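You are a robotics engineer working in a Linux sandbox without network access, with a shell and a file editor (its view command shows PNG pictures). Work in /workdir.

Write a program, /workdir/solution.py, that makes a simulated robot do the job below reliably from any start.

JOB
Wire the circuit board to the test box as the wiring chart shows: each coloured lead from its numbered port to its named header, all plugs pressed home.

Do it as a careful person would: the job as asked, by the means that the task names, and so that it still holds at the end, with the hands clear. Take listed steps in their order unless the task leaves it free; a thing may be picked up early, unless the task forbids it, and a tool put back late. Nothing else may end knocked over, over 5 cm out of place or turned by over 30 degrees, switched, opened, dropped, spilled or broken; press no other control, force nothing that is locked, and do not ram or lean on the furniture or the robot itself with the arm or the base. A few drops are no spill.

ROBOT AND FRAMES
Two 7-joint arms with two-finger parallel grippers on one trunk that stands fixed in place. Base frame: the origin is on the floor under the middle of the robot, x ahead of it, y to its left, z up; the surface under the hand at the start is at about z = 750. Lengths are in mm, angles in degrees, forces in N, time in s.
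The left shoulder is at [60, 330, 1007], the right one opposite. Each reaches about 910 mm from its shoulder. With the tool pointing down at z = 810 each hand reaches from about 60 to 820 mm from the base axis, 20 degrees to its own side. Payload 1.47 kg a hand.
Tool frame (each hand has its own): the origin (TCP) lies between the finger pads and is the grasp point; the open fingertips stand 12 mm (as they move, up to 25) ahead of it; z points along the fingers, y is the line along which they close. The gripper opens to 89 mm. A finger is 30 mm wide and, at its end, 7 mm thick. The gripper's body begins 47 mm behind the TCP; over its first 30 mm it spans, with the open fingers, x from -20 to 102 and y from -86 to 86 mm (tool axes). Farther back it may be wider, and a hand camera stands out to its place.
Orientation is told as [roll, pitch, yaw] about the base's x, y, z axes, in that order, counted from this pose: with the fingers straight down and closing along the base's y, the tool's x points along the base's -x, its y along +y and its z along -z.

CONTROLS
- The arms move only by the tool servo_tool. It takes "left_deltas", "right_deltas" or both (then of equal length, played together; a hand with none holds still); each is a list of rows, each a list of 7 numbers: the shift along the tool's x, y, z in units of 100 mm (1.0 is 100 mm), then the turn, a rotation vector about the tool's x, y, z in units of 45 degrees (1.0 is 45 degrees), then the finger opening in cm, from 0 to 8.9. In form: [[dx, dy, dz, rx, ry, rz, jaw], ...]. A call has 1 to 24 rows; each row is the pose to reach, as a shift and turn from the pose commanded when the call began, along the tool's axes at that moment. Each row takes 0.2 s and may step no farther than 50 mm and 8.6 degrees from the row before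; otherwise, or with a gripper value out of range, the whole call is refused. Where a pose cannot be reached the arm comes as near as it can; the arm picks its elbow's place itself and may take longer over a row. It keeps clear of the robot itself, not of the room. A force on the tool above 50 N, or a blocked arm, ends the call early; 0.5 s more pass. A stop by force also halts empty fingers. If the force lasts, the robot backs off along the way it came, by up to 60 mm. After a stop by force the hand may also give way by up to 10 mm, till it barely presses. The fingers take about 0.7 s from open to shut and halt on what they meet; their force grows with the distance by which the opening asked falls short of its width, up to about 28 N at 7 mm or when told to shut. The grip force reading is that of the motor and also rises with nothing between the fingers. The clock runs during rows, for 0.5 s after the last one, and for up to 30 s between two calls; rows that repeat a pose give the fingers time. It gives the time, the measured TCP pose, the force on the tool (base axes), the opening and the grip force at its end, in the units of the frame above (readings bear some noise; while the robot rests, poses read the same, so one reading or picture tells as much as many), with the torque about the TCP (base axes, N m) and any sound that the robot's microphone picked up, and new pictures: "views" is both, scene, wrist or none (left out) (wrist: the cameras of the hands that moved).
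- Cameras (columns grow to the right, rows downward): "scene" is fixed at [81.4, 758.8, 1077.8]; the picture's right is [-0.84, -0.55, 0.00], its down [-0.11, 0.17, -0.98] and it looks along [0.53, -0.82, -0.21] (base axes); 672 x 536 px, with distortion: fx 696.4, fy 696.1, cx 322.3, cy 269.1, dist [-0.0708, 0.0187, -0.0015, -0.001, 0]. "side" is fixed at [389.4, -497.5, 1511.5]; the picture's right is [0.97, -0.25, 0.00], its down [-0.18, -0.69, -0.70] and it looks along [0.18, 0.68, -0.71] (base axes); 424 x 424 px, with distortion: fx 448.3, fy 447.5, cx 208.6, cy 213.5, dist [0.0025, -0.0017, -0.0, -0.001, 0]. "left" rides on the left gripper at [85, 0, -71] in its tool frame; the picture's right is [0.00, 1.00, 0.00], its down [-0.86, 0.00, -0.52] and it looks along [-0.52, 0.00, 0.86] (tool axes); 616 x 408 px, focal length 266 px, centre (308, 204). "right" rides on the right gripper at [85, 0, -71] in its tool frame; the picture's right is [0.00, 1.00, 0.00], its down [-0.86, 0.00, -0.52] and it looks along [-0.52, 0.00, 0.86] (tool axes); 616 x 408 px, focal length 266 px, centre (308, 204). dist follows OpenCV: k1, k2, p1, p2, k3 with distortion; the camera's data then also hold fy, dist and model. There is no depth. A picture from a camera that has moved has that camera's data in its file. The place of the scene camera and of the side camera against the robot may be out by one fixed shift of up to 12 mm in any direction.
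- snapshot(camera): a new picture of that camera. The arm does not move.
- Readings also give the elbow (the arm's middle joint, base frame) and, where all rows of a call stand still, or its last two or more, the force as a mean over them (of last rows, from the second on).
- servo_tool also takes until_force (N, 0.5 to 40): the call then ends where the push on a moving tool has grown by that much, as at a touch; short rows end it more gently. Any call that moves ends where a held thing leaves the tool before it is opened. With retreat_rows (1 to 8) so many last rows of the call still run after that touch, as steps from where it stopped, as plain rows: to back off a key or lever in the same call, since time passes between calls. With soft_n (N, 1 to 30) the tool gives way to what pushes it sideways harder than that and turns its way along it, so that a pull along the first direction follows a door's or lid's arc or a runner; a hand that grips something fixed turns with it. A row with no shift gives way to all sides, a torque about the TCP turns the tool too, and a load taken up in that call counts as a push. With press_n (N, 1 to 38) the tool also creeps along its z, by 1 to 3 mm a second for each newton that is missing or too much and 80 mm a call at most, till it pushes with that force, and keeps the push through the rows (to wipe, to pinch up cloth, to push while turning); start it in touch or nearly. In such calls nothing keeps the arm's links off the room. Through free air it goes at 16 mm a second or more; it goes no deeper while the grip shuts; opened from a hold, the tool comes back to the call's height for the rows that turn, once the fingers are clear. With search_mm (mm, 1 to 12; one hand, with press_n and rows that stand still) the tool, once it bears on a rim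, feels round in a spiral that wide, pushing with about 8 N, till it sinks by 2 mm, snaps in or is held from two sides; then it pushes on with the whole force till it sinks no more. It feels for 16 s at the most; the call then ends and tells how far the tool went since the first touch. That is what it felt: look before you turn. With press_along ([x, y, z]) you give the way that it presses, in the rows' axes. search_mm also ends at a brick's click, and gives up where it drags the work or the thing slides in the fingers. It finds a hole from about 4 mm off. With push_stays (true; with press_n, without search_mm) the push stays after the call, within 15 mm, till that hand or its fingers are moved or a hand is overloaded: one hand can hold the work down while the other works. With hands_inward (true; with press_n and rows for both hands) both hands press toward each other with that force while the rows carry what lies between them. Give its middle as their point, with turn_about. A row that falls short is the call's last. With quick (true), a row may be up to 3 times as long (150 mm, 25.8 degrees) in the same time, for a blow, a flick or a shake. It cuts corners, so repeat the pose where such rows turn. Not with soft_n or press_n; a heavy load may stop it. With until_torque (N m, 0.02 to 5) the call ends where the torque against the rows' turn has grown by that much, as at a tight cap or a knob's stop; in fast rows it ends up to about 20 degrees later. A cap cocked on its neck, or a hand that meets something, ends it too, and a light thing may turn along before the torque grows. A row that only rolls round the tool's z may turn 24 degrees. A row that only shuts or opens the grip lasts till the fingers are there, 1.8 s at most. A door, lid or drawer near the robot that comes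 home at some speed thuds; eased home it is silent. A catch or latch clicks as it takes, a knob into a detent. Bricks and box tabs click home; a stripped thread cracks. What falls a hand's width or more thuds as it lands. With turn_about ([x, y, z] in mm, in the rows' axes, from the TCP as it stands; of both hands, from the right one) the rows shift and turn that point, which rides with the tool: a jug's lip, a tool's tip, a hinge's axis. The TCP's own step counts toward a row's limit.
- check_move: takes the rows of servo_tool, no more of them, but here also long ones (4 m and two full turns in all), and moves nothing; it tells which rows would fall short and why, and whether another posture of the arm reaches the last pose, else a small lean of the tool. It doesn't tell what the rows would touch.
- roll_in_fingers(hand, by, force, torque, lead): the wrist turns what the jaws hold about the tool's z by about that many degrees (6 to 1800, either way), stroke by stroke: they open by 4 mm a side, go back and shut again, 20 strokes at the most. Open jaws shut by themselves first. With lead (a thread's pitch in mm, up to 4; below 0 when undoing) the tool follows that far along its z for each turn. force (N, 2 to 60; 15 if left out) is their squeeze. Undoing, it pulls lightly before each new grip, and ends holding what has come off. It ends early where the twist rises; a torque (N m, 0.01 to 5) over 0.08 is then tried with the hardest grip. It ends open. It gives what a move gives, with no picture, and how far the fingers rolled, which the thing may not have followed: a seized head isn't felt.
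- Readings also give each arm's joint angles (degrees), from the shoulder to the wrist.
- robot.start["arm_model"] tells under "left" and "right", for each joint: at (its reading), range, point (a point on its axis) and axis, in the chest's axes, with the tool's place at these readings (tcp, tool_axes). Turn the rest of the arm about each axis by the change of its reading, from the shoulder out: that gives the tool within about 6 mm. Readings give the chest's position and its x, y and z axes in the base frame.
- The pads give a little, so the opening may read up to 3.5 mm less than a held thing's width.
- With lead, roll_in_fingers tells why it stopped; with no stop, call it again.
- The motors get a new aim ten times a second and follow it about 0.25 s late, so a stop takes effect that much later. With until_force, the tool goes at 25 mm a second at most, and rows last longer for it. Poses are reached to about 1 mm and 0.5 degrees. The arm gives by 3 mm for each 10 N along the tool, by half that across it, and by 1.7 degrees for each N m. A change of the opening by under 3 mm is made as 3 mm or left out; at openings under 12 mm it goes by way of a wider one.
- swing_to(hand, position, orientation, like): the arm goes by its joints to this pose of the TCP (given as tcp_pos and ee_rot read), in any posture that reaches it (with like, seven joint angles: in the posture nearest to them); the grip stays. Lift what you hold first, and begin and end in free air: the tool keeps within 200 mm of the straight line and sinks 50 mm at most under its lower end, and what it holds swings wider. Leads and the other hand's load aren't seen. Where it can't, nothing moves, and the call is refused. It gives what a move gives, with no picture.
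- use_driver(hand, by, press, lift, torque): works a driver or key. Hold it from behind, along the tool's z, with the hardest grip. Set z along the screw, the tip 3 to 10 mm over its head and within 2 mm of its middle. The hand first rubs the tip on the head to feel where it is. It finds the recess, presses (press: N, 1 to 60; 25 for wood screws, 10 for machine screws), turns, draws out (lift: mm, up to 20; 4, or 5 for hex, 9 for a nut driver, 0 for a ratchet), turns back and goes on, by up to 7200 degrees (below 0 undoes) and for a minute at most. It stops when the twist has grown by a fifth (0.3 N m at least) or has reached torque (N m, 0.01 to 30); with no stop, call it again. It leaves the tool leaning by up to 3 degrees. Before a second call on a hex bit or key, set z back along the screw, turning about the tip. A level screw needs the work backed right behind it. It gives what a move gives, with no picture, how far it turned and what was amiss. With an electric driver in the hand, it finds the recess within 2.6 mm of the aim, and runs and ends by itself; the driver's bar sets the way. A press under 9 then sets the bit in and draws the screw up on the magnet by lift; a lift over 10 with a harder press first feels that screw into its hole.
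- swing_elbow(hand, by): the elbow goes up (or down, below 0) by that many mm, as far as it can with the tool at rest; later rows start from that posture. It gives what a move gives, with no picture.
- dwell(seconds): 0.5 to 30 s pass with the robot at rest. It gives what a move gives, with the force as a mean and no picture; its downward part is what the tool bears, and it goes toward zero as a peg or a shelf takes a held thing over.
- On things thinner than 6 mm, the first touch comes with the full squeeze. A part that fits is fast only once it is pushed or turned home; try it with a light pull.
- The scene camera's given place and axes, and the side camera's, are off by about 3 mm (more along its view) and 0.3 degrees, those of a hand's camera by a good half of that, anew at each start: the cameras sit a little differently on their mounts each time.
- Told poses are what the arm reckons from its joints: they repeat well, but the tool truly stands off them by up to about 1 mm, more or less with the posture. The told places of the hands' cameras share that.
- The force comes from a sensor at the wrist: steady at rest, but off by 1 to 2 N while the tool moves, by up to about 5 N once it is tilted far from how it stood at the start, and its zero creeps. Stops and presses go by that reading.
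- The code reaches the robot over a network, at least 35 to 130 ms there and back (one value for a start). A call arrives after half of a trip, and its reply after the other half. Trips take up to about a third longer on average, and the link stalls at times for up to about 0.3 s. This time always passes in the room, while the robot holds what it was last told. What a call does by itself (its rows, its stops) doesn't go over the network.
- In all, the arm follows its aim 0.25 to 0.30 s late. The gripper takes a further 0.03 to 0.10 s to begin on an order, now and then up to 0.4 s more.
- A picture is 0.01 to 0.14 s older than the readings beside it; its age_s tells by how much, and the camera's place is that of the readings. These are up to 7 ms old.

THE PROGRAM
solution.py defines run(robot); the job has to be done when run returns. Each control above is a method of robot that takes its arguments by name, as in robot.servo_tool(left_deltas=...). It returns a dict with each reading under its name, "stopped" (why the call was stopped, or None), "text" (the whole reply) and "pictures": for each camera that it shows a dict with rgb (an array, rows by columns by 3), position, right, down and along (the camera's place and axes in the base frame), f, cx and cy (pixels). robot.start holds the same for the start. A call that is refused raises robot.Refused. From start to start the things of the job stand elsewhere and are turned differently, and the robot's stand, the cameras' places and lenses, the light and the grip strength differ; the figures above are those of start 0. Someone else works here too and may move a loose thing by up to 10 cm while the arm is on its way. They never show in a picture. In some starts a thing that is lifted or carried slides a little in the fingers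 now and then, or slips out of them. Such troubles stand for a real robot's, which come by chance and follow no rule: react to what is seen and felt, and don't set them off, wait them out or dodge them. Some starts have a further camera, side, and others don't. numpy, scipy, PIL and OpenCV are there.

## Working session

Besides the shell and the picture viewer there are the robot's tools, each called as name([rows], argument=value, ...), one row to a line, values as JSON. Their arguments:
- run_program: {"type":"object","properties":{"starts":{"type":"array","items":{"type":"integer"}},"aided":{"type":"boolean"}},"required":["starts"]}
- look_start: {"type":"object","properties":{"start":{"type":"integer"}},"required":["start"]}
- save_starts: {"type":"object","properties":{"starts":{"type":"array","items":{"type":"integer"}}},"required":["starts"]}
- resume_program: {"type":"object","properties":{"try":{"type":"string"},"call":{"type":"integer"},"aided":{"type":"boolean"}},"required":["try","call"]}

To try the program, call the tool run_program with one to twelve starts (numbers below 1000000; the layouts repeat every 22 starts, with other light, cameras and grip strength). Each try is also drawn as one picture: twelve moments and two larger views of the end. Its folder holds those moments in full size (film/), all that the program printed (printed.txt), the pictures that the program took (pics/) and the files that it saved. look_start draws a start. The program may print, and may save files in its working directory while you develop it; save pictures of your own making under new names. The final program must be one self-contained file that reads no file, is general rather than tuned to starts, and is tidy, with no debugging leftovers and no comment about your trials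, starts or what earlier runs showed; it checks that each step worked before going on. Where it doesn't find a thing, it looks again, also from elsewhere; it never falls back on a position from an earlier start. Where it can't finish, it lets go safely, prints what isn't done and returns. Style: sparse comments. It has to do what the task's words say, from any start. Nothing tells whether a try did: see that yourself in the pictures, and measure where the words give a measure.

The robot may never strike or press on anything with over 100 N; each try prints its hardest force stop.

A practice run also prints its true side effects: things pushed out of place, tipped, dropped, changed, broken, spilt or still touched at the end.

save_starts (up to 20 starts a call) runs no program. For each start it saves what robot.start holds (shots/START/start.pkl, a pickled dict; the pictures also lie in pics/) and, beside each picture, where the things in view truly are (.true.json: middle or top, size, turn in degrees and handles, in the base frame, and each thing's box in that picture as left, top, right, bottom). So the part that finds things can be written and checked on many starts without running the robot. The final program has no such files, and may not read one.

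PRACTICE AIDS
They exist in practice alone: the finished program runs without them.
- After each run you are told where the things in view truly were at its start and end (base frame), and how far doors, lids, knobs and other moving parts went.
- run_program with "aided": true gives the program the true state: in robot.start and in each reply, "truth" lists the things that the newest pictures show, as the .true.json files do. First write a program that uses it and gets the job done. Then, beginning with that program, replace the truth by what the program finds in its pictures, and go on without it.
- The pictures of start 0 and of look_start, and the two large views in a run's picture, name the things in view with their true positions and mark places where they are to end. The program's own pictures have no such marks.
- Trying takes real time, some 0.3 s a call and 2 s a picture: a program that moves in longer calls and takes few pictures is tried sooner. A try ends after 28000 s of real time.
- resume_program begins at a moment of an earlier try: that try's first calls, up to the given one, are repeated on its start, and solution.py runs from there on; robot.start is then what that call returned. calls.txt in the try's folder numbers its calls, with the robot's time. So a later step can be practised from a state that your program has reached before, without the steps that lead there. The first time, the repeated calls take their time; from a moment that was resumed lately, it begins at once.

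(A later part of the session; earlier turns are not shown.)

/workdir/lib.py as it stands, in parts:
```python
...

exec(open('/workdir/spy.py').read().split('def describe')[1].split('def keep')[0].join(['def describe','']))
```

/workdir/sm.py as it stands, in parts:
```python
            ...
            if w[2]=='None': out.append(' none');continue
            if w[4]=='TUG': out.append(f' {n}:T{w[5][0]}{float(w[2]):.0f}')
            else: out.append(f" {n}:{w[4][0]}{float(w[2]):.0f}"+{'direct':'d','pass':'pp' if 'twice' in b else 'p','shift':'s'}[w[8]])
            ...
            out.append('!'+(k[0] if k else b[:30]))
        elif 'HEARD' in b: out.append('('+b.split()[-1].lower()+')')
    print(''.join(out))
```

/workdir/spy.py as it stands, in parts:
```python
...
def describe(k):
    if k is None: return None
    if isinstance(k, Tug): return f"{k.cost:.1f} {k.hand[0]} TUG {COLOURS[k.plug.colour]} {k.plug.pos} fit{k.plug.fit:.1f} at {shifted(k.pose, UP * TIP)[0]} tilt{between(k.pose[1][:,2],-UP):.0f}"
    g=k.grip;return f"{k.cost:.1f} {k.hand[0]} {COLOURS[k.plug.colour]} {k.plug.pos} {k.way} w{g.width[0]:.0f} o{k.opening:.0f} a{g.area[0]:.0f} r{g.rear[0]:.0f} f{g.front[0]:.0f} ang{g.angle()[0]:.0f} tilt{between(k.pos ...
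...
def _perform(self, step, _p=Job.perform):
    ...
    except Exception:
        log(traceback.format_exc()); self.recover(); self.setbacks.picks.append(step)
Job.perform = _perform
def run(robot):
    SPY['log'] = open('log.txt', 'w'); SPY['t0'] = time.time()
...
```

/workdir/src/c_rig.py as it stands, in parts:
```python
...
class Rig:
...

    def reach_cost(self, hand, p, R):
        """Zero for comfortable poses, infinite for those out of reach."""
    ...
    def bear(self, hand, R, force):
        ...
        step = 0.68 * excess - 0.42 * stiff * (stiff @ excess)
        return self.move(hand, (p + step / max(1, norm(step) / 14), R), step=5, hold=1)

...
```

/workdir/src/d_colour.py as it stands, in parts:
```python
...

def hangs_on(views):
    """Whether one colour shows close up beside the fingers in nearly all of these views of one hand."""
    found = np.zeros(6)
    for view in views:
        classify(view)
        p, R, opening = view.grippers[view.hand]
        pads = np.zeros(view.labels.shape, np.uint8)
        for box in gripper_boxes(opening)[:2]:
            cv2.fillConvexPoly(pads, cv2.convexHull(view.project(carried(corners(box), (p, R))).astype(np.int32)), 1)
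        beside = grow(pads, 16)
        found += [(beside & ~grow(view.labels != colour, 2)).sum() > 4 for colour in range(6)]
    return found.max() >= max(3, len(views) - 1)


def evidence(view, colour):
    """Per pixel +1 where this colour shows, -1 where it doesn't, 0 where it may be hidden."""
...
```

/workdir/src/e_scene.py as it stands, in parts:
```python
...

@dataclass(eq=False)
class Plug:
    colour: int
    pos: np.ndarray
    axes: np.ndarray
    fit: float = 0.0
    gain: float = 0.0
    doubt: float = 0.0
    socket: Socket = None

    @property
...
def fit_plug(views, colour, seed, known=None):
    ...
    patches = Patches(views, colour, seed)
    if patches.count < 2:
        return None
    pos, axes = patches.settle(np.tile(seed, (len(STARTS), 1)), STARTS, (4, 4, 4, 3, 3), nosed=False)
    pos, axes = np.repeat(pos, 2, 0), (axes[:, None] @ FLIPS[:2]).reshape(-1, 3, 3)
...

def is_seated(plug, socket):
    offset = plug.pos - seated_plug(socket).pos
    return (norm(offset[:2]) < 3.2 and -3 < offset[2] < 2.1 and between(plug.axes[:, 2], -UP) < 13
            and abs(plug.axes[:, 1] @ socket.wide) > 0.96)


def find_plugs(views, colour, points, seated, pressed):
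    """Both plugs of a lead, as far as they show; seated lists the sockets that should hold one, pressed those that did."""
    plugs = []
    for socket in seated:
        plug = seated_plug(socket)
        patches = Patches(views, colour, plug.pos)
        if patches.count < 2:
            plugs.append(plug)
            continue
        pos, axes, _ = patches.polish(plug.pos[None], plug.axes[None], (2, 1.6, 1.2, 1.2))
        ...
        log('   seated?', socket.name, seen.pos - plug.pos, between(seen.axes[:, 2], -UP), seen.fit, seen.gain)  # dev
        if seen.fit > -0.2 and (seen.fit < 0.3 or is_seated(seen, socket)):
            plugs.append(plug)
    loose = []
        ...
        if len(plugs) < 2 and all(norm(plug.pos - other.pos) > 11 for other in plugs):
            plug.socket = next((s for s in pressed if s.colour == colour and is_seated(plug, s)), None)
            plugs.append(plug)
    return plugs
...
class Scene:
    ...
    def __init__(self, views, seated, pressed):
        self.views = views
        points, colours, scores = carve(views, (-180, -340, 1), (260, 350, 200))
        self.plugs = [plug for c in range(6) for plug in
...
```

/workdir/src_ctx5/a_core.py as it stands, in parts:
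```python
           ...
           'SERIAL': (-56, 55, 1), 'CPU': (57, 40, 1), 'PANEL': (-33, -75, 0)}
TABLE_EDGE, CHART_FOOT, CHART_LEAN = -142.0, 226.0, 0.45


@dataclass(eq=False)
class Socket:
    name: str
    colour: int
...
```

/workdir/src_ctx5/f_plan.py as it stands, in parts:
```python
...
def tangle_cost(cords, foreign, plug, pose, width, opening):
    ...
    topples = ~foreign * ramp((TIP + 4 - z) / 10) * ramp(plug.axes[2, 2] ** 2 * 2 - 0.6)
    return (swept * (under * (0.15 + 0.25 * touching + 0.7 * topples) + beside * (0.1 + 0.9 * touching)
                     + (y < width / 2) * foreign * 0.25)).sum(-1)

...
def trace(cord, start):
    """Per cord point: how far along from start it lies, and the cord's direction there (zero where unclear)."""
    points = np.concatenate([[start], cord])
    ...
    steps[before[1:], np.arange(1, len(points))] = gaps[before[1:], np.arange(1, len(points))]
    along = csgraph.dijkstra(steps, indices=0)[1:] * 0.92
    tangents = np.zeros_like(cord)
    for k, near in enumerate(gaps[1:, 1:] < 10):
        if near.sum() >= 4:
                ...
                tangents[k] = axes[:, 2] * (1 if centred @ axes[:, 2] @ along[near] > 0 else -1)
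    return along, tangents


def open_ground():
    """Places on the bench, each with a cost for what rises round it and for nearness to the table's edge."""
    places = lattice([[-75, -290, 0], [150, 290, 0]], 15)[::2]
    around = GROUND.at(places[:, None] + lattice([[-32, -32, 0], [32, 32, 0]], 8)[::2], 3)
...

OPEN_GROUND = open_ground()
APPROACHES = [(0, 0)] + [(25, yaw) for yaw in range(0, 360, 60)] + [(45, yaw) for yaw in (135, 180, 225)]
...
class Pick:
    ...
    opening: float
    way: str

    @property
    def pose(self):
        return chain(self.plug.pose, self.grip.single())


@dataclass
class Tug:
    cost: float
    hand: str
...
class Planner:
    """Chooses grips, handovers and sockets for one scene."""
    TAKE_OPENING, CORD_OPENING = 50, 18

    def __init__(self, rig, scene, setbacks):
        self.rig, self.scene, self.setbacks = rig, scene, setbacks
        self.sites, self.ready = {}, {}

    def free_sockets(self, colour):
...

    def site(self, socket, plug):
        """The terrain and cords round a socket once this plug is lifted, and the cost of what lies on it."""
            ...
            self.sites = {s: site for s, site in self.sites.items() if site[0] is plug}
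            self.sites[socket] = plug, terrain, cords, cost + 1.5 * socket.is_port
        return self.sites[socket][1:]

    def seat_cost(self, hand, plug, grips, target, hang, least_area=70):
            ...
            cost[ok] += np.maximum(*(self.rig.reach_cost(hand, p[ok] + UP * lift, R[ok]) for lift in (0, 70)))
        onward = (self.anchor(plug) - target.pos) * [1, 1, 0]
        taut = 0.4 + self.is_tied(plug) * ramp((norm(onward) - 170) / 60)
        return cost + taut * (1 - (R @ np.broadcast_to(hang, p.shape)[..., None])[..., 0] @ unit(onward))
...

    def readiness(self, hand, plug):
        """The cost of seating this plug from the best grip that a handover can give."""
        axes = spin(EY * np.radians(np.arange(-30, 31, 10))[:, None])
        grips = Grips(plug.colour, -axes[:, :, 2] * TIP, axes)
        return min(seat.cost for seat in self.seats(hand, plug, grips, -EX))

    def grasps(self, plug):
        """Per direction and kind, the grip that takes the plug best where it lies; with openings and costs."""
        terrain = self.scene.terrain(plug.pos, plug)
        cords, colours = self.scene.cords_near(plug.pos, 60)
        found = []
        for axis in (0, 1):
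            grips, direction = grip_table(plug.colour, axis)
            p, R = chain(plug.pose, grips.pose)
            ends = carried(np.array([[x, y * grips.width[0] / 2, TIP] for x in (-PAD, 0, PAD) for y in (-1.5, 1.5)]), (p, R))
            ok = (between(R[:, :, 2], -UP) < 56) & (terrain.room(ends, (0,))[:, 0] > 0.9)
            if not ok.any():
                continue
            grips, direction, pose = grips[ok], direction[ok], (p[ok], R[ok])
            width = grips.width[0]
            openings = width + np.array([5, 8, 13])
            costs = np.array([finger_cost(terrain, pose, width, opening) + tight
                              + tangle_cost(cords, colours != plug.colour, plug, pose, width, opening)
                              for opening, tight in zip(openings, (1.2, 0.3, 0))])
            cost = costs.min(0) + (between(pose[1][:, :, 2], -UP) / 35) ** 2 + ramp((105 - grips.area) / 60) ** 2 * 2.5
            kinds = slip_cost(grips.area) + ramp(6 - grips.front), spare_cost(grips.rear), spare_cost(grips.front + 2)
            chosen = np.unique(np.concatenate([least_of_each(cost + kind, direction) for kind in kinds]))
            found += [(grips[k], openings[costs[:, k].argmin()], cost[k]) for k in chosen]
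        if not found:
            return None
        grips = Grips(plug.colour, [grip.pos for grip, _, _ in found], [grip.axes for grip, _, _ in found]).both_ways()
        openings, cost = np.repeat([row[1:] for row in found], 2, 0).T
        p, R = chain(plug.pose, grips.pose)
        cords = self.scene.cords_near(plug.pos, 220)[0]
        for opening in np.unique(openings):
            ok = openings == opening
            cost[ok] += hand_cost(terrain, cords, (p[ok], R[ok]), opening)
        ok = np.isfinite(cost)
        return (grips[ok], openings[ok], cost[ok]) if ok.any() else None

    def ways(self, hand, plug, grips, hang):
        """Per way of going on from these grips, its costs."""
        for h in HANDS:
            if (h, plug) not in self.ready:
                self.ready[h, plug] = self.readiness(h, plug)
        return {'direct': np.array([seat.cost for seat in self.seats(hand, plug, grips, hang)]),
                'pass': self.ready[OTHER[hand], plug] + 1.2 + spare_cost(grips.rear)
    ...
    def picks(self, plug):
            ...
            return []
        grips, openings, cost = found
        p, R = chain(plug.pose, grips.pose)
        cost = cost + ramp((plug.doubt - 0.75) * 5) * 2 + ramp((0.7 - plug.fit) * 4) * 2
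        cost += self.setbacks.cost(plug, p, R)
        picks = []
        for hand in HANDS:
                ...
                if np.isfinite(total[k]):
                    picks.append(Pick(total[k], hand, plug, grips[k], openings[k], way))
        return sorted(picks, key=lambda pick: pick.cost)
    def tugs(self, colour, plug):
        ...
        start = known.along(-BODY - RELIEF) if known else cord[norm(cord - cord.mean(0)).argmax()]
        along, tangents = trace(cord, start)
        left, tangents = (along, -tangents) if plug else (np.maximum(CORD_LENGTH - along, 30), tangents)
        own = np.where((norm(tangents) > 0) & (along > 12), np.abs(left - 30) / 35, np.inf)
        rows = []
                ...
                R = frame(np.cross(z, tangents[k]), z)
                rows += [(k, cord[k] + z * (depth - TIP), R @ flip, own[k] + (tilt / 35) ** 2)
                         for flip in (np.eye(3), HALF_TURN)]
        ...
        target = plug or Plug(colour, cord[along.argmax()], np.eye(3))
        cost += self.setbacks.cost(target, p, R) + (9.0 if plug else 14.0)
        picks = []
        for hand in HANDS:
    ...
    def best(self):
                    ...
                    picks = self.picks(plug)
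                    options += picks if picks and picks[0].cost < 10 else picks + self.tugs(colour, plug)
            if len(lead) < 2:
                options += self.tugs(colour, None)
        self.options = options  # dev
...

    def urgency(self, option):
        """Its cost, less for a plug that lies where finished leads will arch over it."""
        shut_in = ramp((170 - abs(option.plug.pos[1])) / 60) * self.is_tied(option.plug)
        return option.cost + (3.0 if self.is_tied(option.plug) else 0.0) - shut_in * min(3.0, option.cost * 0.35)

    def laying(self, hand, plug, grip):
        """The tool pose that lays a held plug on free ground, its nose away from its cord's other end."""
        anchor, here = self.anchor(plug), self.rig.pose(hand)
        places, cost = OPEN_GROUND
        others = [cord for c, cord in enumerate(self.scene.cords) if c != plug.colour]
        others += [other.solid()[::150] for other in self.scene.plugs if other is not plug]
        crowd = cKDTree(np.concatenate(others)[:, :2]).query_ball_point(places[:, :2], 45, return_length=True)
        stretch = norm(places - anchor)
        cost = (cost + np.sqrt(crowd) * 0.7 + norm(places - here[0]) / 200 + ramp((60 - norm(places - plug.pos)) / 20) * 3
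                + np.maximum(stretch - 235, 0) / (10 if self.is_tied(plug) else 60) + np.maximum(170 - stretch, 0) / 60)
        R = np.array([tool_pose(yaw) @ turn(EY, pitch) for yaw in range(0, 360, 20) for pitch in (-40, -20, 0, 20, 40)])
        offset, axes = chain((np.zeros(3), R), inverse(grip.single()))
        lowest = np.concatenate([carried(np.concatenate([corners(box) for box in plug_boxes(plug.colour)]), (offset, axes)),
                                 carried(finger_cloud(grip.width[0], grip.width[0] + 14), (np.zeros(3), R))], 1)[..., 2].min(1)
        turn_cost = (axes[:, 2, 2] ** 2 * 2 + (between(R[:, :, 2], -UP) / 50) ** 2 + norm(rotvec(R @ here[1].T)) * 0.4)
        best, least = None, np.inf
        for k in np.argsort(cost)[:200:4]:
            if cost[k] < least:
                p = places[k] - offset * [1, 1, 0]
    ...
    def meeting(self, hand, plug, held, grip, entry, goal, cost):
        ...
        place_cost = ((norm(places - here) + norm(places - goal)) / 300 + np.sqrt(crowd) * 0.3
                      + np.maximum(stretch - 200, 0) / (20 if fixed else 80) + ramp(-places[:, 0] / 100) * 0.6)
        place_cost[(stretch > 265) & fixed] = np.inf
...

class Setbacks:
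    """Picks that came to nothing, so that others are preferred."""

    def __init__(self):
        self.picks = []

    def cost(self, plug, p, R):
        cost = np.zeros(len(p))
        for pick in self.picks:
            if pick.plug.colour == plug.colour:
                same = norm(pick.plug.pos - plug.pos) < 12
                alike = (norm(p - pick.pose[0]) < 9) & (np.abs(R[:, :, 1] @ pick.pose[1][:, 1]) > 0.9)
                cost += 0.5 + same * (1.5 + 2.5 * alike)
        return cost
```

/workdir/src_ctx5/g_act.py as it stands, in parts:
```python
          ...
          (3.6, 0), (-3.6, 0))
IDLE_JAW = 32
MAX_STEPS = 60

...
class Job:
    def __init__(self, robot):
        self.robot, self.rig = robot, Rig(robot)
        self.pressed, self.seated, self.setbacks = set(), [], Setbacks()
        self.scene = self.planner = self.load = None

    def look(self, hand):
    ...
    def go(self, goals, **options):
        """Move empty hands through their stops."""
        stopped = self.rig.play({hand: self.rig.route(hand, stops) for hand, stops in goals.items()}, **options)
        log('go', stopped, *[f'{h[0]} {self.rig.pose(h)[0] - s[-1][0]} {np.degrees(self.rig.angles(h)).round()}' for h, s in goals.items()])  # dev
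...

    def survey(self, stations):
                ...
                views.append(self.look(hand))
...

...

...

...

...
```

View /workdir/v/a.png

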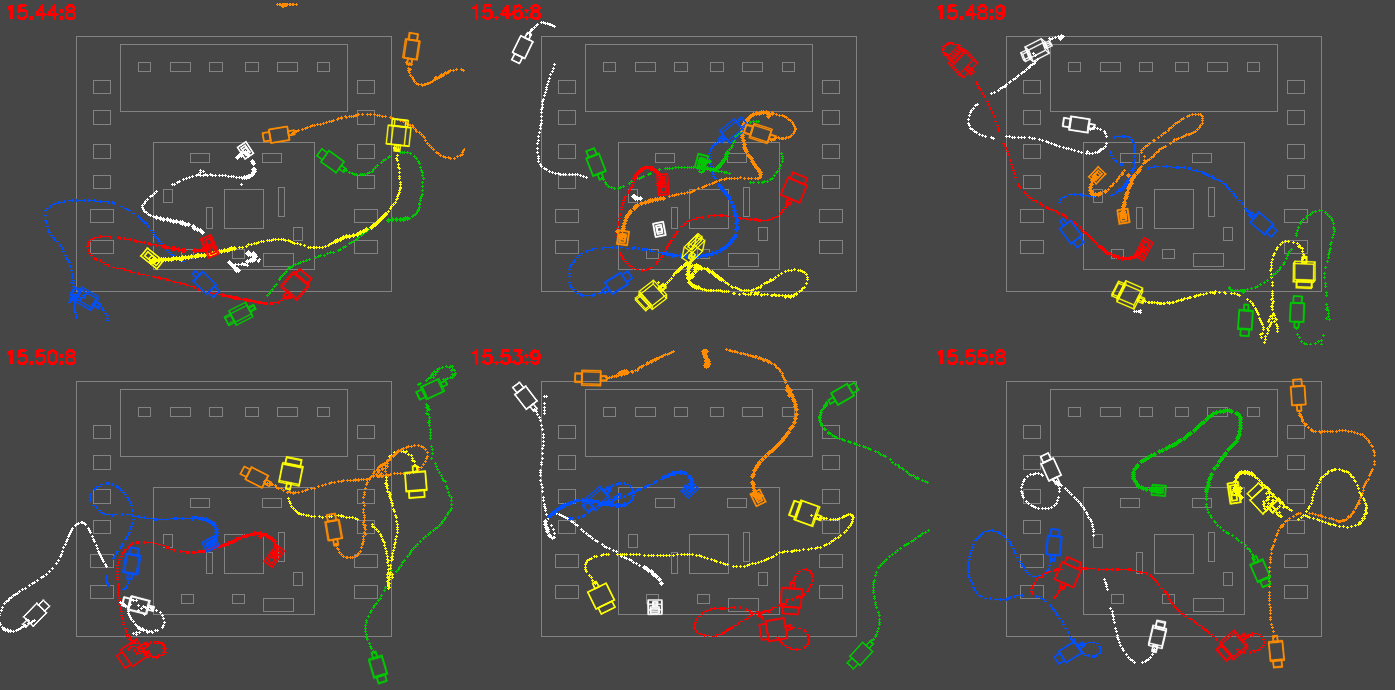

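View /workdir/start0/pics/000_side.png

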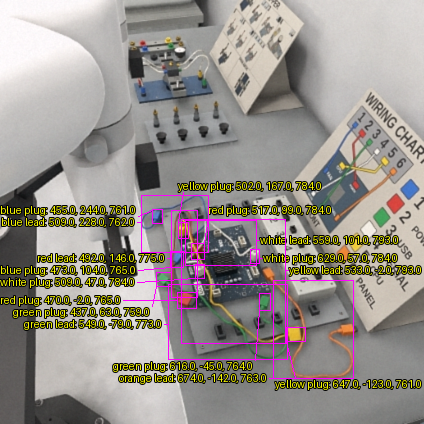

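```bash
cd /workdir && cat > /tmp/e1.py <<'E'
import sys; sys.path.insert(0,'/workdir')
from ed import *
# ---- core
sub(A,"TABLE_EDGE, CHART_FOOT, CHART_LEAN = -142.0, 226.0, 0.45\n",
"""TABLE_EDGE, CHART_FOOT, CHART_LEAN = -142.0, 226.0, 0.45
# Where a lead's second plug waits on the open table, its cord running straight out from the header.
WAITING = {'SERIAL': (-60, 290), 'FAN': (35, 300), 'CPU': (130, 280),
           'USB': (-65, -265), 'PANEL': (25, -295), 'POWER': (125, -285)}
LANES = np.array([[*WAITING[name], 6.0] for _, name in CHART])
""")
# ---- rig
sub(R,"return self.move(hand, (p + step / max(1, norm(step) / 14), R), step=5, hold=1)",
"return self.move(hand, (p + step / max(1, norm(step) / 14), R), step=5, hold=1,\n                         until_force=float(min(norm(excess) + 10, 40)))")
# ---- colour
btw(D,"def hangs_on","def evidence",'''def hangs_on(views):
    """Whether one colour shows close up beside the fingers in all these views of one hand."""
    found = []
    for view in views:
        classify(view)
        p, R, opening = view.grippers[view.hand]
        pads = np.zeros(view.labels.shape, np.uint8)
        for box in gripper_boxes(opening)[:2]:
            cv2.fillConvexPoly(pads, cv2.convexHull(view.project(carried(corners(box), (p, R))).astype(np.int32)), 1)
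        beside = grow(pads, 16)
        found.append([(beside & ~grow(view.labels != colour, 2)).sum() for colour in range(6)])
    return len(views) >= 3 and np.min(found, 0).max() > 42


''')
# ---- scene
btw(S,"def is_seated","def find_plugs",'''def is_seated(plug, socket):
    offset = plug.pos - seated_plug(socket).pos
    return (norm(offset[:2]) < 3.5 and abs(offset[2]) < 3.3 and between(plug.axes[:, 2], -UP) < 15
            and abs(plug.axes[:, 1] @ socket.wide) > 0.96)


def as_seated(seen, socket):
    """The plug in its socket; its doubt is how far it seems to stand proud, in mm."""
    plug = seated_plug(socket)
    offset = seen.pos - plug.pos
    plug.doubt = offset[2] + norm(offset[:2]) + between(seen.axes[:, 2], -UP) / 8 if seen.fit > 0.5 else 2.0
    return plug


''')
sub(S,"""        if patches.count < 2:
            plugs.append(plug)
            continue""","""        if patches.count < 2:
            plugs.append(as_seated(plug, socket))
            continue""")
sub(S,"""(seen.fit < 0.3 or is_seated(seen, socket)):
            plugs.append(plug)""","""(seen.fit < 0.3 or is_seated(seen, socket)):
            plugs.append(as_seated(seen, socket))""")
sub(S,"""            plug.socket = next((s for s in pressed if s.colour == colour and is_seated(plug, s)), None)
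            plugs.append(plug)""","""            plugs.append(next((as_seated(plug, s) for s in pressed if s.colour == colour and is_seated(plug, s)), plug))""")
sub(S,"carve(views, (-180, -340, 1), (260, 350, 200))","carve(views, (-180, -370, 1), (260, 380, 200))")
# ---- plan
sub(F,"""    return (swept * (under * (0.15 + 0.25 * touching + 0.7 * topples) + beside * (0.1 + 0.9 * touching)
                     + (y < width / 2) * foreign * 0.25)).sum(-1)""",
"""    cost = swept * (under * (0.15 + 0.25 * touching + 0.7 * topples) + beside * (0.1 + 0.9 * touching)
                    + (y < width / 2) * foreign * 0.25)
    return (cost * foreign).sum(-1) + 2 * np.sqrt(1 + (cost * ~foreign).sum(-1)) - 2""")
sub(F,'''"""Per cord point: how far along from start it lies, and the cord's direction there (zero where unclear)."""''',
 '''"""Per cord point: how far along from start it lies, how much of that is unseen, and its direction (or zero)."""''')
sub(F,"""    along = csgraph.dijkstra(steps, indices=0)[1:] * 0.92
""","""    along = csgraph.dijkstra(steps, indices=0)[1:] * 0.92
    unseen = csgraph.dijkstra(np.maximum(steps - 12, steps / 1000), indices=0)[1:]
""")
sub(F,"    return along, tangents\n","    return along, unseen, tangents\n")
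btw(F,"    places = lattice([[-75, -290, 0]","OPEN_GROUND =",'''    places = lattice([[-75, -315, 0], [150, 315, 0]], 15)[::2]
    around = GROUND.at(places[:, None] + lattice([[-48, -48, 0], [48, 48, 0]], 8)[::2], 3)
    places[:, 2] = GROUND.at(places, 3)
    rough = np.sqrt(np.abs(around - places[:, 2:]).mean(1))
    edge = ramp((-45 - places[:, 0]) / 45) + ramp((places[:, 0] - 110) / 60) + ramp((np.abs(places[:, 1]) - 285) / 50)
    return places, rough * 1.5 + edge


def level_rolls(plug):
    """Per closing axis: no roll, and the roll by which closing fingers would turn a plug that lies on its edge."""
    a, b, c = plug.axes[2]
    rolls = np.degrees(np.arctan([-a / (b + 1e-9), b / (a + 1e-9)]))
    return [(0, 0.0), (1, 0.0)] + [(axis, roll) for axis, roll in enumerate(rolls) if 14 < abs(roll) < 50 and abs(c) < 0.7]


''')
sub(F,"""    way: str

    @property
    def pose(self):
        return chain(self.plug.pose, self.grip.single())
""","""    way: str
    roll: float

    def pose_at(self, pos, axes):
        return chain((pos, axes @ turn(UP, self.roll)), self.grip.single())

    @property
    def pose(self):
        return self.pose_at(*self.plug.pose)
""")
sub(F,"""@dataclass
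class Handover:""","""@dataclass
class Firming:
    cost: float
    hand: str
    plug: Plug
    pose: tuple


@dataclass
class Handover:""")
sub(F,"    TAKE_OPENING, CORD_OPENING = 50, 18\n","    TAKE_OPENING, CORD_OPENING, FIRM_OPENING = 50, 18, 22\n")
sub(F,"        self.sites, self.ready = {}, {}\n","        self.sites, self.ready, self.lifted = {}, {}, set()\n")
sub(F,"""    def site(self, socket, plug):""",'''    def is_spread(self, plug):
        other = self.partner(plug)
        return bool(other and norm(other.pos - LANES[plug.colour]) < 70)

    def wants_spreading(self, plug):
        return not (self.is_tied(plug) or self.is_spread(plug) or plug.colour in self.lifted)

    def spreading(self, hand, plug, hang):
        """Stops that lift a loose lead clear of the others and trail its far end down into its lane; or none."""
        lane, here = LANES[plug.colour] * [1, 1, 0], self.rig.pose(hand)
        if not self.wants_spreading(plug) or SIDE[hand] * lane[1] < 0:
            return []
        inward = unit(PINS[plug.colour].mouth * [1, 1, 0] - lane)
        places = [lane - inward * 20 + UP * 395, lane - inward * 20 + UP * 300, lane + inward * 130 + UP * 165]
        R = np.array([turn(UP, bearing) @ turn(EY, -lean) @ tool_pose(yaw) for yaw in range(0, 360, 30)
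                      for lean, bearing in [(0, 0), *itertools.product((25, 50), (-50, 0, 50))]])
        cost = (between(R[:, :, 2], -UP) / 50) ** 2 + norm(rotvec(R @ here[1].T)) * 0.4 + 0.6 * (R @ hang) @ inward
        cost += np.max([self.rig.reach_cost(hand, np.tile(p, (len(R), 1)), R) for p in places], 0)
        middle = np.concatenate([[here[0]], self.scene.cords[plug.colour]]).mean(0)
        for share in (0, 0.25, 0.5, 0.75):
            first = np.r_[(middle + (lane - middle) * share)[:2], places[0][2]]
            total = cost + self.rig.reach_cost(hand, np.tile(first, (len(R), 1)), R)
            if total.min() < 8:
                return [(p, R[total.argmin()]) for p in (first, *places)]
        return []

    def note_spread(self, plug):
        """Put the lead's far end into its lane in the scene."""
        colour, other = plug.colour, self.partner(plug)
        outward = (LANES[colour] - PINS[colour].mouth) * [1, 1, 0]
        self.scene.plugs = [p for p in self.scene.plugs if p is not other]
        self.scene.plugs.append(Plug(colour, LANES[colour], frame(np.cross(UP, outward), outward)))
        self.scene.cords[colour] = np.linspace(LANES[colour], PINS[colour].mouth + UP * 70, 60)
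        self.sites, self.ready = {}, {}

    def site(self, socket, plug):''')
sub(F,"cost + 1.5 * socket.is_port\n","cost + 7 * (socket.is_port and not self.is_tied(plug))\n")
sub(F,"        onward = (self.anchor(plug) - target.pos) * [1, 1, 0]\n",
      "        onward = ((self.anchor(plug) if self.is_tied(plug) else LANES[plug.colour]) - target.pos) * [1, 1, 0]\n")
btw(F,"    def readiness","    def grasps",'''    def readiness(self, hand, plug):
        """The cost of seating this plug from the best grip that a handover can give."""
        if (hand, plug) not in self.ready:
            axes = spin(EY * np.radians(np.arange(-30, 31, 10))[:, None])
            grips = Grips(plug.colour, -axes[:, :, 2] * TIP, axes)
            self.ready[hand, plug] = min(seat.cost for seat in self.seats(hand, plug, grips, -EX))
        return self.ready[hand, plug]

    def afterwards(self, plug):
        """The cost of seating this plug once it lies in the open."""
        if self.is_tied(plug):
            hand = HANDS[int(LANES[plug.colour, 1] < 0)]
            return min(self.readiness(OTHER[hand], plug) + 2.5, self.readiness(hand, plug) + 6, 14)
        return min(*(self.readiness(hand, plug) + 2.5 for hand in HANDS), 14)

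''')
btw(F,"    def grasps","    def reach_cost(self, hand, p, R)",'''    def grasps(self, plug):
        """Per direction and kind, the grip that takes the plug best where it lies; with openings, rolls and costs."""
        terrain = self.scene.terrain(plug.pos, plug)
        cords, colours = self.scene.cords_near(plug.pos, 60)
        found = []
        for axis, roll in level_rolls(plug):
            grips, direction = grip_table(plug.colour, axis)
            p, R = chain((plug.pos, plug.axes @ turn(UP, roll)), grips.pose)
            width = grips.width[0]
            ends = carried(np.array([[x, y * width, TIP] for x in (-PAD, 0, PAD) for y in (-0.75, 0.75)]), (p, R))
            ok = (between(R[:, :, 2], -UP) < 56) & (terrain.room(ends, (0,))[:, 0] > 0.9)
            if not ok.any():
                continue
            grips, direction, pose = grips[ok], direction[ok], (p[ok], R[ok])
            openings = round(2 * np.abs(turn(UP, roll)[:, axis]) @ body_half(plug.colour)) + np.array([5, 8, 13])
            costs = np.array([finger_cost(terrain, pose, width, opening) + tight
                              + tangle_cost(cords, colours != plug.colour, plug, pose, width, opening)
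                              for opening, tight in zip(openings, (1.2, 0.3, 0))])
            cost = costs.min(0) + (between(pose[1][:, :, 2], -UP) / 35) ** 2 + ramp((105 - grips.area) / 60) ** 2 * 2.5
            cost += (1 + abs(roll) / 30) * (roll != 0)
            kinds = slip_cost(grips.area) + ramp(6 - grips.front), spare_cost(grips.rear), spare_cost(grips.front + 2)
            chosen = np.unique(np.concatenate([least_of_each(cost + kind, direction) for kind in kinds]))
            found += [(grips[k], openings[costs[:, k].argmin()], roll, cost[k]) for k in chosen]
        if not found:
            return None
        grips = Grips(plug.colour, [row[0].pos for row in found], [row[0].axes for row in found]).both_ways()
        openings, rolls, cost = np.repeat([row[1:] for row in found], 2, 0).T
        p, R = chain((plug.pos, plug.axes @ spin(UP * np.radians(rolls)[:, None])), grips.pose)
        cords = self.scene.cords_near(plug.pos, 220)[0]
        for opening in np.unique(openings):
            ok = openings == opening
            cost[ok] += hand_cost(terrain, cords, (p[ok], R[ok]), opening)
        ok = np.isfinite(cost)
        return (grips[ok], (p[ok], R[ok]), openings[ok], rolls[ok], cost[ok]) if ok.any() else None

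    def ways(self, hand, plug, grips, hang):
        """Per way of going on from these grips, its costs."""
        unspread = 3.0 * (self.wants_spreading(plug) and SIDE[hand] * LANES[plug.colour, 1] < 0)
        return {'direct': np.array([seat.cost for seat in self.seats(hand, plug, grips, hang)]) + unspread,
                'pass': self.readiness(OTHER[hand], plug) + 1.2 + spare_cost(grips.rear)
                + 1.5 * (grips.axes[:, 2, 0] < -0.3) + (grips.width == THICK),
                'pass twice': self.readiness(hand, plug) + 4.5 + spare_cost(grips.front + 2),
                'shift': np.full(len(grips), 6 + self.afterwards(plug))}

''')
sub(F,"""        grips, openings, cost = found
        p, R = chain(plug.pose, grips.pose)
""","""        grips, (p, R), openings, rolls, cost = found
""")
sub(F,"cost += self.setbacks.cost(plug, p, R)\n","cost += self.setbacks.cost(Pick, plug, p, R)\n")
sub(F,"grips[k], openings[k], way))","grips[k], openings[k], way, rolls[k]))")
sub(F,"        along, tangents = trace(cord, start)\n","        along, unseen, tangents = trace(cord, start)\n")
sub(F,"np.abs(left - 30) / 35, np.inf)","np.abs(left - 30) / 35 + unseen / 15, np.inf)")
sub(F,"own[k] + (tilt / 35) ** 2)","own[k] + (tilt / 35) ** 2 + 0.15 * (9 - depth))")
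sub(F,"        cost += self.setbacks.cost(target, p, R) + (9.0 if plug else 14.0)\n",
      "        cost += self.setbacks.cost(Tug, target, p, R) + self.afterwards(target) + (4.0 if plug else 8.0)\n")
sub(F,"options += picks if picks and picks[0].cost < 10 else picks + self.tugs(colour, plug)",
      "options += picks\n                    if not picks or picks[0].cost > self.afterwards(plug) + 5:\n                        options += self.tugs(colour, plug)")
btw(F,"    def urgency","    def laying",'''    def urgency(self, option):
        """First ends go before second ones; of these, the shut-in ones and those by the box go first."""
        if not self.is_tied(option.plug):
            return option.cost
        shut_in = ramp((170 - abs(option.plug.pos[1])) / 60)
        return option.cost + 15 - LANES[option.plug.colour, 0] / 80 - 8 * shut_in

    def firming(self, plug):
        """How to press on a seated plug's back with the fingers on either side of its cord, or None."""
        leans = list(itertools.product(range(0, 360, 15), (0, -18, 18, -33, 33)))
        R = np.array([tool_pose(yaw) @ turn(EY, lean) for yaw, lean in leans])
        edge = -np.sign(R[:, 2, 0].round(2))[:, None] * (PAD - 1) * R[:, :, 0]
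        p = plug.along(-BODY) - R[:, :, 2] * TIP - edge
        terrain, (cords, colours) = self.scene.terrain(plug.pos, plug), self.scene.cords_near(plug.pos, 220)
        cost = (finger_cost(terrain, (p, R), 8, self.FIRM_OPENING) + hand_cost(terrain, cords, (p, R), self.FIRM_OPENING)
                + tangle_cost(cords, colours != plug.colour, plug, (p, R), 8, self.FIRM_OPENING)
                + (np.array(leans)[:, 1] / 30) ** 2 + 0.6 * (1 - np.abs(R[:, :, 1] @ plug.axes[:, 1])))
        cost += self.setbacks.cost(Firming, plug, p, R)
        costs = np.array([cost + self.reach_cost(hand, p, R) for hand in HANDS])
        h, k = np.unravel_index(costs.argmin(), costs.shape)
        return Firming(costs[h, k], HANDS[h], plug, (p[k], R[k])) if np.isfinite(costs[h, k]) else None

''')
sub(F,"""                + np.maximum(stretch - 235, 0) / (10 if self.is_tied(plug) else 60) + np.maximum(170 - stretch, 0) / 60)
""","""                + np.maximum(stretch - 255, 0) / (10 if self.is_tied(plug) else 60) + np.maximum(170 - stretch, 0) / 60
                + ramp(norm(places - LANES[plug.colour]) / 150) * 2 * self.is_tied(plug))
""")
sub(F,"np.maximum(stretch - 200, 0) / (20 if fixed else 80)","np.maximum(stretch - 200, 0) / (20 if fixed or self.is_spread(plug) else 80)")
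btw(F,"class Setbacks:",None,'''class Setbacks:
    """Steps that came to nothing, so that others are preferred."""

    def __init__(self):
        self.steps = []

    def forget(self, colour):
        self.steps = [step for step in self.steps if step.plug.colour != colour]

    def cost(self, kind, plug, p, R):
        cost = np.zeros(len(p))
        for step in self.steps:
            if isinstance(step, kind) and step.plug.colour == plug.colour:
                same = norm(step.plug.pos - plug.pos) < 12
                alike = (norm(p - step.pose[0]) < 9) & (np.abs(R[:, :, 1] @ step.pose[1][:, 1]) > 0.9)
                cost += 0.8 + same * 1.2 + 2.5 * alike
        return cost
''')
# ---- act
sub(G,"""        self.pressed, self.seated, self.setbacks = set(), [], Setbacks()
""","""        self.pressed, self.seated, self.setbacks = set(), [], Setbacks()
        self.proud, self.firmed = {}, []
""")
sub(G,"""        stopped = self.rig.play({hand: self.rig.route(hand, stops) for hand, stops in goals.items()}, **options)
""","""        paths = {hand: self.rig.route(hand, stops) for hand, stops in goals.items()}
        stopped = self.rig.play(self.rig.in_turn(paths) if len(paths) == 2 else paths, **options)
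""")
sub(G,"""        twisted = list(filter(rig.is_twisted, HANDS))
        if twisted:
            self.park(*twisted)
        log('shares', np.array([v.share for v in views]))  # dev
        if sum(view.share > 0.3 for view in views) < 3:
            return False
""","""        log('shares', np.array([v.share for v in views]))  # dev
        if sum(view.share > 0.3 for view in views) < 3:
            return False
        caught = [hand for hand in HANDS if hangs_on([view for view in views if view.hand == hand])]
        if caught and shakes:
            self.shake_off(caught[0])
            return self.survey(stations, shakes - 1)
        twisted = list(filter(rig.is_twisted, HANDS))
        if twisted:
            self.park(*twisted)
""")
sub(G,"    def survey(self, stations):","    def survey(self, stations, shakes=3):")
sub(G,"""        self.planner = Planner(rig, self.scene, self.setbacks)
""","""        self.proud = {plug.socket: [*self.proud.get(plug.socket, [])[-1:], plug.doubt]
                      for plug in self.scene.plugs if plug.socket}
        self.planner = Planner(rig, self.scene, self.setbacks)
""")
btw(G,"    def carry(self","    def approach",'''    def shake_off(self, hand):
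        """Rock the open hand over the bare table until a lead that hangs on its fingers slides off."""
        rig, place = self.rig, np.array([10.0, SIDE[hand] * 250, 170])
        log('SHAKE', hand)  # dev
        self.park(OTHER[hand])
        rig.move(hand, (place, tool_pose(180, 20)), jaw=89, until_force=5.0)
        for pitch, roll in ((65, 0), (20, 50), (-45, 0), (20, -50), (20, 0)):
            R = turn(EX, roll) @ tool_pose(180, pitch)
            if np.isfinite(rig.reach_cost(hand, place[None], R[None])[0]):
                rig.move(hand, (place, R))
                rig.move(hand, *[(place + UP * jolt, R) for jolt in (30, 0, 30, 0)], jaw=IDLE_JAW)
                rig.jaw[hand] = 89

    def carry(self, *stops, forces=(6.0, 7.5, 9.0)):
        """Move the load; where its cord snags, ease off and try again from higher up."""
        rig, hand = self.rig, self.load.hand
        for attempt, force in enumerate(forces, 1):
            start = rig.pose(hand)
            stopped = rig.move(hand, *stops, until_force=force)
            log('carry', stopped, rig.pose(hand)[0] - stops[-1][0], rig.force(hand), rig.opening(hand), np.degrees(rig.angles(hand)).round())  # dev
            if not stopped and self.is_at(hand, stops[-1], 8):
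                return
            if not self.holds() or attempt == len(forces):
                break
            p, R = rig.pose(hand)
            if stopped:
                slack = p + unit(start[0] - p) * min(25, norm(start[0] - p))
                stops = (slack, R), (slack + UP * 25, R), stops[-1]
            else:
                with contextlib.suppress(self.robot.Refused):
                    rig.reading = self.robot.swing_elbow(hand=hand, by=150)
                stops = stops[-1:]
        raise Setback('the lead could not be carried')

    def holds(self):
        return self.rig.opening(self.load.hand) > self.load.grip.width[0] - 4

    def transport(self, goal, **options):
        """Carry the load over the other cords, as high as its own allows."""
        here, plug = self.rig.pose(self.load.hand), self.load.plug
        anchor, height = self.planner.anchor(plug), self.scene.top(here[0], goal[0], plug.colour) + 65
        stops = []
        for p, R in (here, goal) if norm(here[0] - goal[0]) > 30 else ():
            if p[2] < height - 15:
                raised = p + unit(UP - 0.5 * R[:, 2]) * (height - p[2])
                while norm(raised - anchor) > CORD_REACH and norm(raised - p) > 30:
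                    raised += (p - raised) * 0.1
                stops.append((raised, R))
        self.carry(*stops, goal, **options)

    def spread(self):
        """Where the held lead is still loose, lay its far end out in its lane, unless it snags."""
        load = self.load
        stops = self.planner.spreading(load.hand, load.plug, load.hang)
        if stops:
            log('spread', load.hand, stops[0][0], stops[0][1][:, 2])  # dev
            self.planner.lifted.add(load.plug.colour)
            with contextlib.suppress(Setback):
                for stop in stops:
                    self.carry(stop, forces=GENTLY)
                self.planner.note_spread(load.plug)
        if not self.holds():
            raise Setback('the plug has slipped out')

''')
sub(G,"IDLE_JAW = 32\n","GENTLY = (4.5, 5.5)\nIDLE_JAW = 32\n")
sub(G,"self.as_told(view, chain((pos[0], axes[0]), pick.grip.single()))","self.as_told(view, pick.pose_at(pos[0], axes[0]))")
sub(G,"""        if not -3.5 < rig.opening(hand) - grip.width[0] < 4.5:
            raise Setback('the fingers missed the plug')""","""        if pick.roll:
            rolled = Grips(plug.colour, *chain((np.zeros(3), turn(UP, 90)), grip.single()))
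            grip = min(grip, rolled, key=lambda g: abs(rig.opening(hand) - g.width[0]))
        if not -3.5 < rig.opening(hand) - grip.width[0] < 4.5:
            raise Setback('the fingers missed the plug')""")
sub(G,"""        self.load = Load(hand, tug.plug, tug.grip, -EX)
        self.lift(60)
        self.lay_down()
""","""        tug.grip.width[0] = 2 * CORD
        self.load = Load(hand, tug.plug, tug.grip, -EX)
        self.lift(45)
        self.lay_down()

    def firm(self, step):
        \"\"\"Press on the back of a plug that stands proud of its socket.\"\"\"
        rig, hand = self.rig, step.hand
        self.firmed.append(step.plug.socket)
        self.proud.pop(step.plug.socket)
        p, R = self.as_told(self.approach(step, Planner.FIRM_OPENING), step.pose)
        if norm(self.descend(hand, (p + UP * 7, R), 4.0)) > 4:
            raise Setback('something lies under the fingers')
        rig.move(hand, (p + UP * 7, R), jaw=8, hold=2, until_force=4.0)
        free = rig.force(hand)
        rig.move(hand, (p - UP, R), step=1.5, until_force=3.0)
        for force in (8, 14, 19, 19, 6, 0):
            log('  firm', rig.pose(hand)[0] - p, rig.force(hand) - free, rig.opening(hand), rig.heard('snap'))  # dev
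            if rig.pose(hand)[0][2] > p[2] - 4 or force < 8:
                rig.bear(hand, R, free + UP * force)
        rig.move(hand, (rig.pose(hand)[0] + UP * 4, R), until_force=4.0)
        self.let_go(hand, Planner.FIRM_OPENING)
""")
sub(G,"""                self.transport((pose[0] + UP * 25, pose[1]))
                self.carry(pose, force=4.0, tries=1)
""","""                p, R = pose
                dangles = grip.width[0] < THICK
                outward = unit((p - self.planner.anchor(self.load.plug)) * [1, 1, 0])
                self.transport((p + UP * 25 + dangles * (outward + UP) * 35, R), forces=GENTLY)
                self.carry((p + dangles * UP * 10, R), forces=(4.0,))
""")
sub(G,"""                self.seated.append(target.socket)
""","""                self.seated.append(target.socket)
                self.setbacks.forget(target.colour)
""")
sub(G,"""        sideways = frame(R[:, 1], UP)[:, :2]
        for offset in probes:
            spot = p + sideways @ offset
            rig.move(hand, (spot + UP * (NOSE + 3), R), step=15, hold=2)
            if not self.is_at(hand, (spot + UP * (NOSE + 3), R), 0.9):
                rig.move(hand, (spot + UP * (NOSE + 3), R), step=15, hold=1)
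            free = rig.force(hand)
""","""        sideways, opening = frame(R[:, 1], UP)[:, :2], rig.opening(hand)
        for offset in probes:
            spot = p + sideways @ offset
            above = spot + UP * (NOSE + 3), R
            rig.move(hand, above, step=15, hold=2, until_force=5.0)
            if not self.is_at(hand, above, 0.9):
                rig.move(hand, above, step=15, hold=1, until_force=5.0)
            if abs(rig.opening(hand) - opening) > 1.5:
                return 'missed'
            if not self.is_at(hand, above, 3):
                return 'blocked'
            free = rig.force(hand)
""")
sub(G,"""            load = self.load
            costs = self.planner.ways""","""            load = self.load
            self.spread()
            costs = self.planner.ways""")
sub(G,"""                self.tug(step)
            else:""","""                self.tug(step)
            elif isinstance(step, Firming):
                self.firm(step)
            else:""")
sub(G,"        self.setbacks.picks.append(step)\n","        self.setbacks.steps.append(step)\n")
btw(G,"    def work(self)","def run(robot)",'''    def next_step(self):
        """The next plug to wire; once all are in, the next one to press again; or None."""
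        if len(self.seated) < len(SOCKETS):
            return self.planner.best()
        limits = (1.4, 2.4, 3.0, np.inf)
        proud = [plug for plug in self.scene.plugs
                 if max(self.proud[plug.socket]) > limits[self.firmed.count(plug.socket)]]
        log('proud', {s.name: np.round(v, 1).tolist() for s, v in self.proud.items() if max(v) > 1})  # dev
        return max(filter(None, map(self.planner.firming, proud)), key=lambda step: step.cost, default=None)

    def work(self):
        lost, idle = True, 0
        for count in range(MAX_STEPS):
            if lost and not self.find_fixture():
                return
            lost = not self.survey(SURVEYS[count % 2])
            if lost:
                continue
            step = self.next_step()
            log('STEP', count, describe(step), np.sort([o.cost for o in getattr(self.planner, 'options', [])])[:8])  # dev
            idle = 0 if step else idle + 1
            if idle > (1 if len(self.seated) == len(SOCKETS) else 3):
                return
            if step:
                self.perform(step)


''')
sub('/workdir/spy.py',"self.setbacks.picks.append","self.setbacks.steps.append")
sub('/workdir/spy.py',"    if isinstance(k, Tug)","    if isinstance(k, Firming): return f'{k.cost:.1f} {k.hand[0]} FIRM {k.plug.socket.name.replace(\" \",\"\")} tilt{between(k.pose[1][:,2],-UP):.0f}'\n    if isinstance(k, Tug)")
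sub('/workdir/spy.py',"""ang{g.angle()[0]:.0f} tilt{between(k.pose[1][:,2],-UP):.0f}\"""","""ang{g.angle()[0]:.0f} tilt{between(k.pose[1][:,2],-UP):.0f} roll{k.roll:.0f}\"""")
sub('/workdir/sm.py',"            if w[4]=='TUG'","            if w[4]=='FIRM': out.append(f' {n}:F{w[5]}');continue\n            if w[4]=='TUG'")
sub('/workdir/sm.py',"        elif 'HEARD'","        elif b.startswith('spread'): out.append('^')\n        elif b.startswith('SHAKE'): out.append(' SHAKE')\n        elif b.startswith('Traceback') or 'Error' in b: out.append(' EXC')\n        elif 'HEARD'")
sub('/workdir/why.py',"round(g[2].min(),1)","round(g[-1].min(),1)")
E
python /tmp/e1.py && export OMP_NUM_THREADS=1 OPENBLAS_NUM_THREADS=1 && cat > t32.py <<'E'
from why import *
for a in sys.argv[1:]:
    P,d,run=planner_at(a);t=time.process_time();k=P.best();print('==',a,round(time.process_time()-t,1),'s',describe(k))
    seen=set()
    for o in sorted(P.options,key=P.urgency):
        if (o.plug,type(o)) not in seen and len(seen)<5: seen.add((o.plug,type(o)));print('     ',round(P.urgency(o),1),describe(o))
    if isinstance(k,Pick):
        h=HANDS[int(LANES[k.plug.colour,1]<0)];s=P.spreading(h,k.plug,-EX);print('   spread',h,[x[0] for x in s],s and s[0][1][:,2])
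E
python t32.py 15.44:8 15.46:8 15.51:8 15.46:610 15.55:889 15.54:1127 15.44:760
```

```text
== 15.44:8 5.3 s 1.4 l yellow [-61.23  96.97  34.37] direct w24 o37 a140 r-44 f7 ang0 tilt1 roll0
      1.4 1.4 l yellow [-61.23  96.97  34.37] direct w24 o37 a140 r-44 f7 ang0 tilt1 roll0
      5.6 5.6 l white [ 66.04 -12.89  34.52] direct w12 o25 a225 r-49 f6 ang10 tilt11 roll0
      5.8 5.8 r red [-47.03  29.12  34.78] direct w12 o25 a124 r-44 f7 ang0 tilt4 roll0
      6.7 6.7 r green [-126.27   -7.56    8.73] pass w16 o32 a84 r14 f-22 ang90 tilt3 roll18
      7.4 7.4 r TUG orange [ 184.78 -208.15    6.74] fit0.9 at [ 143.06 -219.78    6.45] tilt0
   spread left [array([-28.35, -70.03, 395.  ]), array([135.82, 299.13, 395.  ]), array([135.82, 299.13, 300.  ]), array([ 92.17, 155.63, 165.  ])] [ 0.42  0.   -0.91]
== 15.46:8 4.4 s 2.3 r orange [-36.83  89.97  34.53] direct w12 o25 a218 r-49 f7 ang10 tilt8 roll0
      2.3 2.3 r orange [-36.83  89.97  34.53] direct w12 o25 a218 r-49 f7 ang10 tilt8 roll0
      3.2 3.2 r red [25.7  42.81 34.53] direct w12 o25 a298 r-49 f6 ang10 tilt10 roll0
      5.9 5.9 l white [-26.95  47.2   34.49] direct w12 o25 a234 r-44 f7 ang0 tilt1 roll0
      7.6 7.6 l TUG yellow [-50.13   7.11  36.11] fit0.8 at [-89.01  11.81  48.44] tilt0
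      7.9 7.9 r yellow [-103.96   54.9    11.62] pass twice w24 o37 a76 r-22 f12 ang100 tilt30 roll0
   spread right [array([ 48.51, -34.81, 395.  ]), array([  30.1 , -314.34,  395.  ]), array([  30.1 , -314.34,  300.  ]), array([  -8.14, -169.3 ,  165.  ])] [ 0.27  0.32 -0.91]
== 15.51:8 5.7 s 2.5 l yellow [40.11  0.16 34.61] direct w24 o37 a129 r-47 f7 ang10 tilt8 roll0
      2.5 2.5 l yellow [40.11  0.16 34.61] direct w24 o37 a129 r-47 f7 ang10 tilt8 roll0
      4.2 4.2 l red [-39.18   5.87  34.55] direct w12 o25 a234 r-48 f6 ang10 tilt10 roll0
      5.8 5.8 l red [ 23.82 -76.83  34.75] direct w24 o37 a150 r-48 f7 ang10 tilt1 roll0
      7.9 7.9 r orange [-86.71 -68.75  21.25] pass w16 o33 a84 r14 f-22 ang90 tilt21 roll-49
      8.7 8.7 r TUG orange [-87.21  31.53  13.97] fit0.9 at [-87.27  22.42  31.42] tilt25
   spread left [array([-48.92, -33.27, 395.  ]), array([135.82, 299.13, 395.  ]), array([135.82, 299.13, 300.  ]), array([ 92.17, 155.63, 165.  ])] [ 0.  0. -1.]
== 15.46:610 0.4 s 11.5 r TUG orange [  25.45 -197.61    5.92] fit0.9 at [  17.96 -167.38   24.63] tilt0
      26.2 11.5 r TUG orange [  25.45 -197.61    5.92] fit0.9 at [  17.96 -167.38   24.63] tilt0
      30.5 15.8 r orange [  25.45 -197.61    5.92] shift w16 o29 a66 r-2 f-6 ang90 tilt0 roll0
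== 15.55:889 0.1 s 10.9 l blue [-35.86 198.92   9.05] pass twice w16 o21 a54 r-18 f10 ang90 tilt30 roll0
      25.5 10.9 l blue [-35.86 198.92   9.05] pass twice w16 o21 a54 r-18 f10 ang90 tilt30 roll0
   spread left [] []
== 15.54:1127 0.5 s 11.3 l TUG white [ 23.71 198.53  10.42] fit0.9 at [ 35.72 167.64  22.91] tilt0
      27.0 11.3 l TUG white [ 23.71 198.53  10.42] fit0.9 at [ 35.72 167.64  22.91] tilt0
      29.4 13.6 l white [ 23.71 198.53  10.42] pass twice w12 o17 a64 r-18 f10 ang90 tilt45 roll0
== 15.44:760 0.4 s 11.0 l white [ 53.31 109.09  17.28] pass w12 o29 a71 r12 f-23 ang100 tilt11 roll16
      18.8 11.0 l white [ 53.31 109.09  17.28] pass w12 o29 a71 r12 f-23 ang100 tilt11 roll16
      20.3 12.5 l TUG white [ 53.31 109.09  17.28] fit0.8 at [78.18 99.68 73.18] tilt0
   spread left [] []
```

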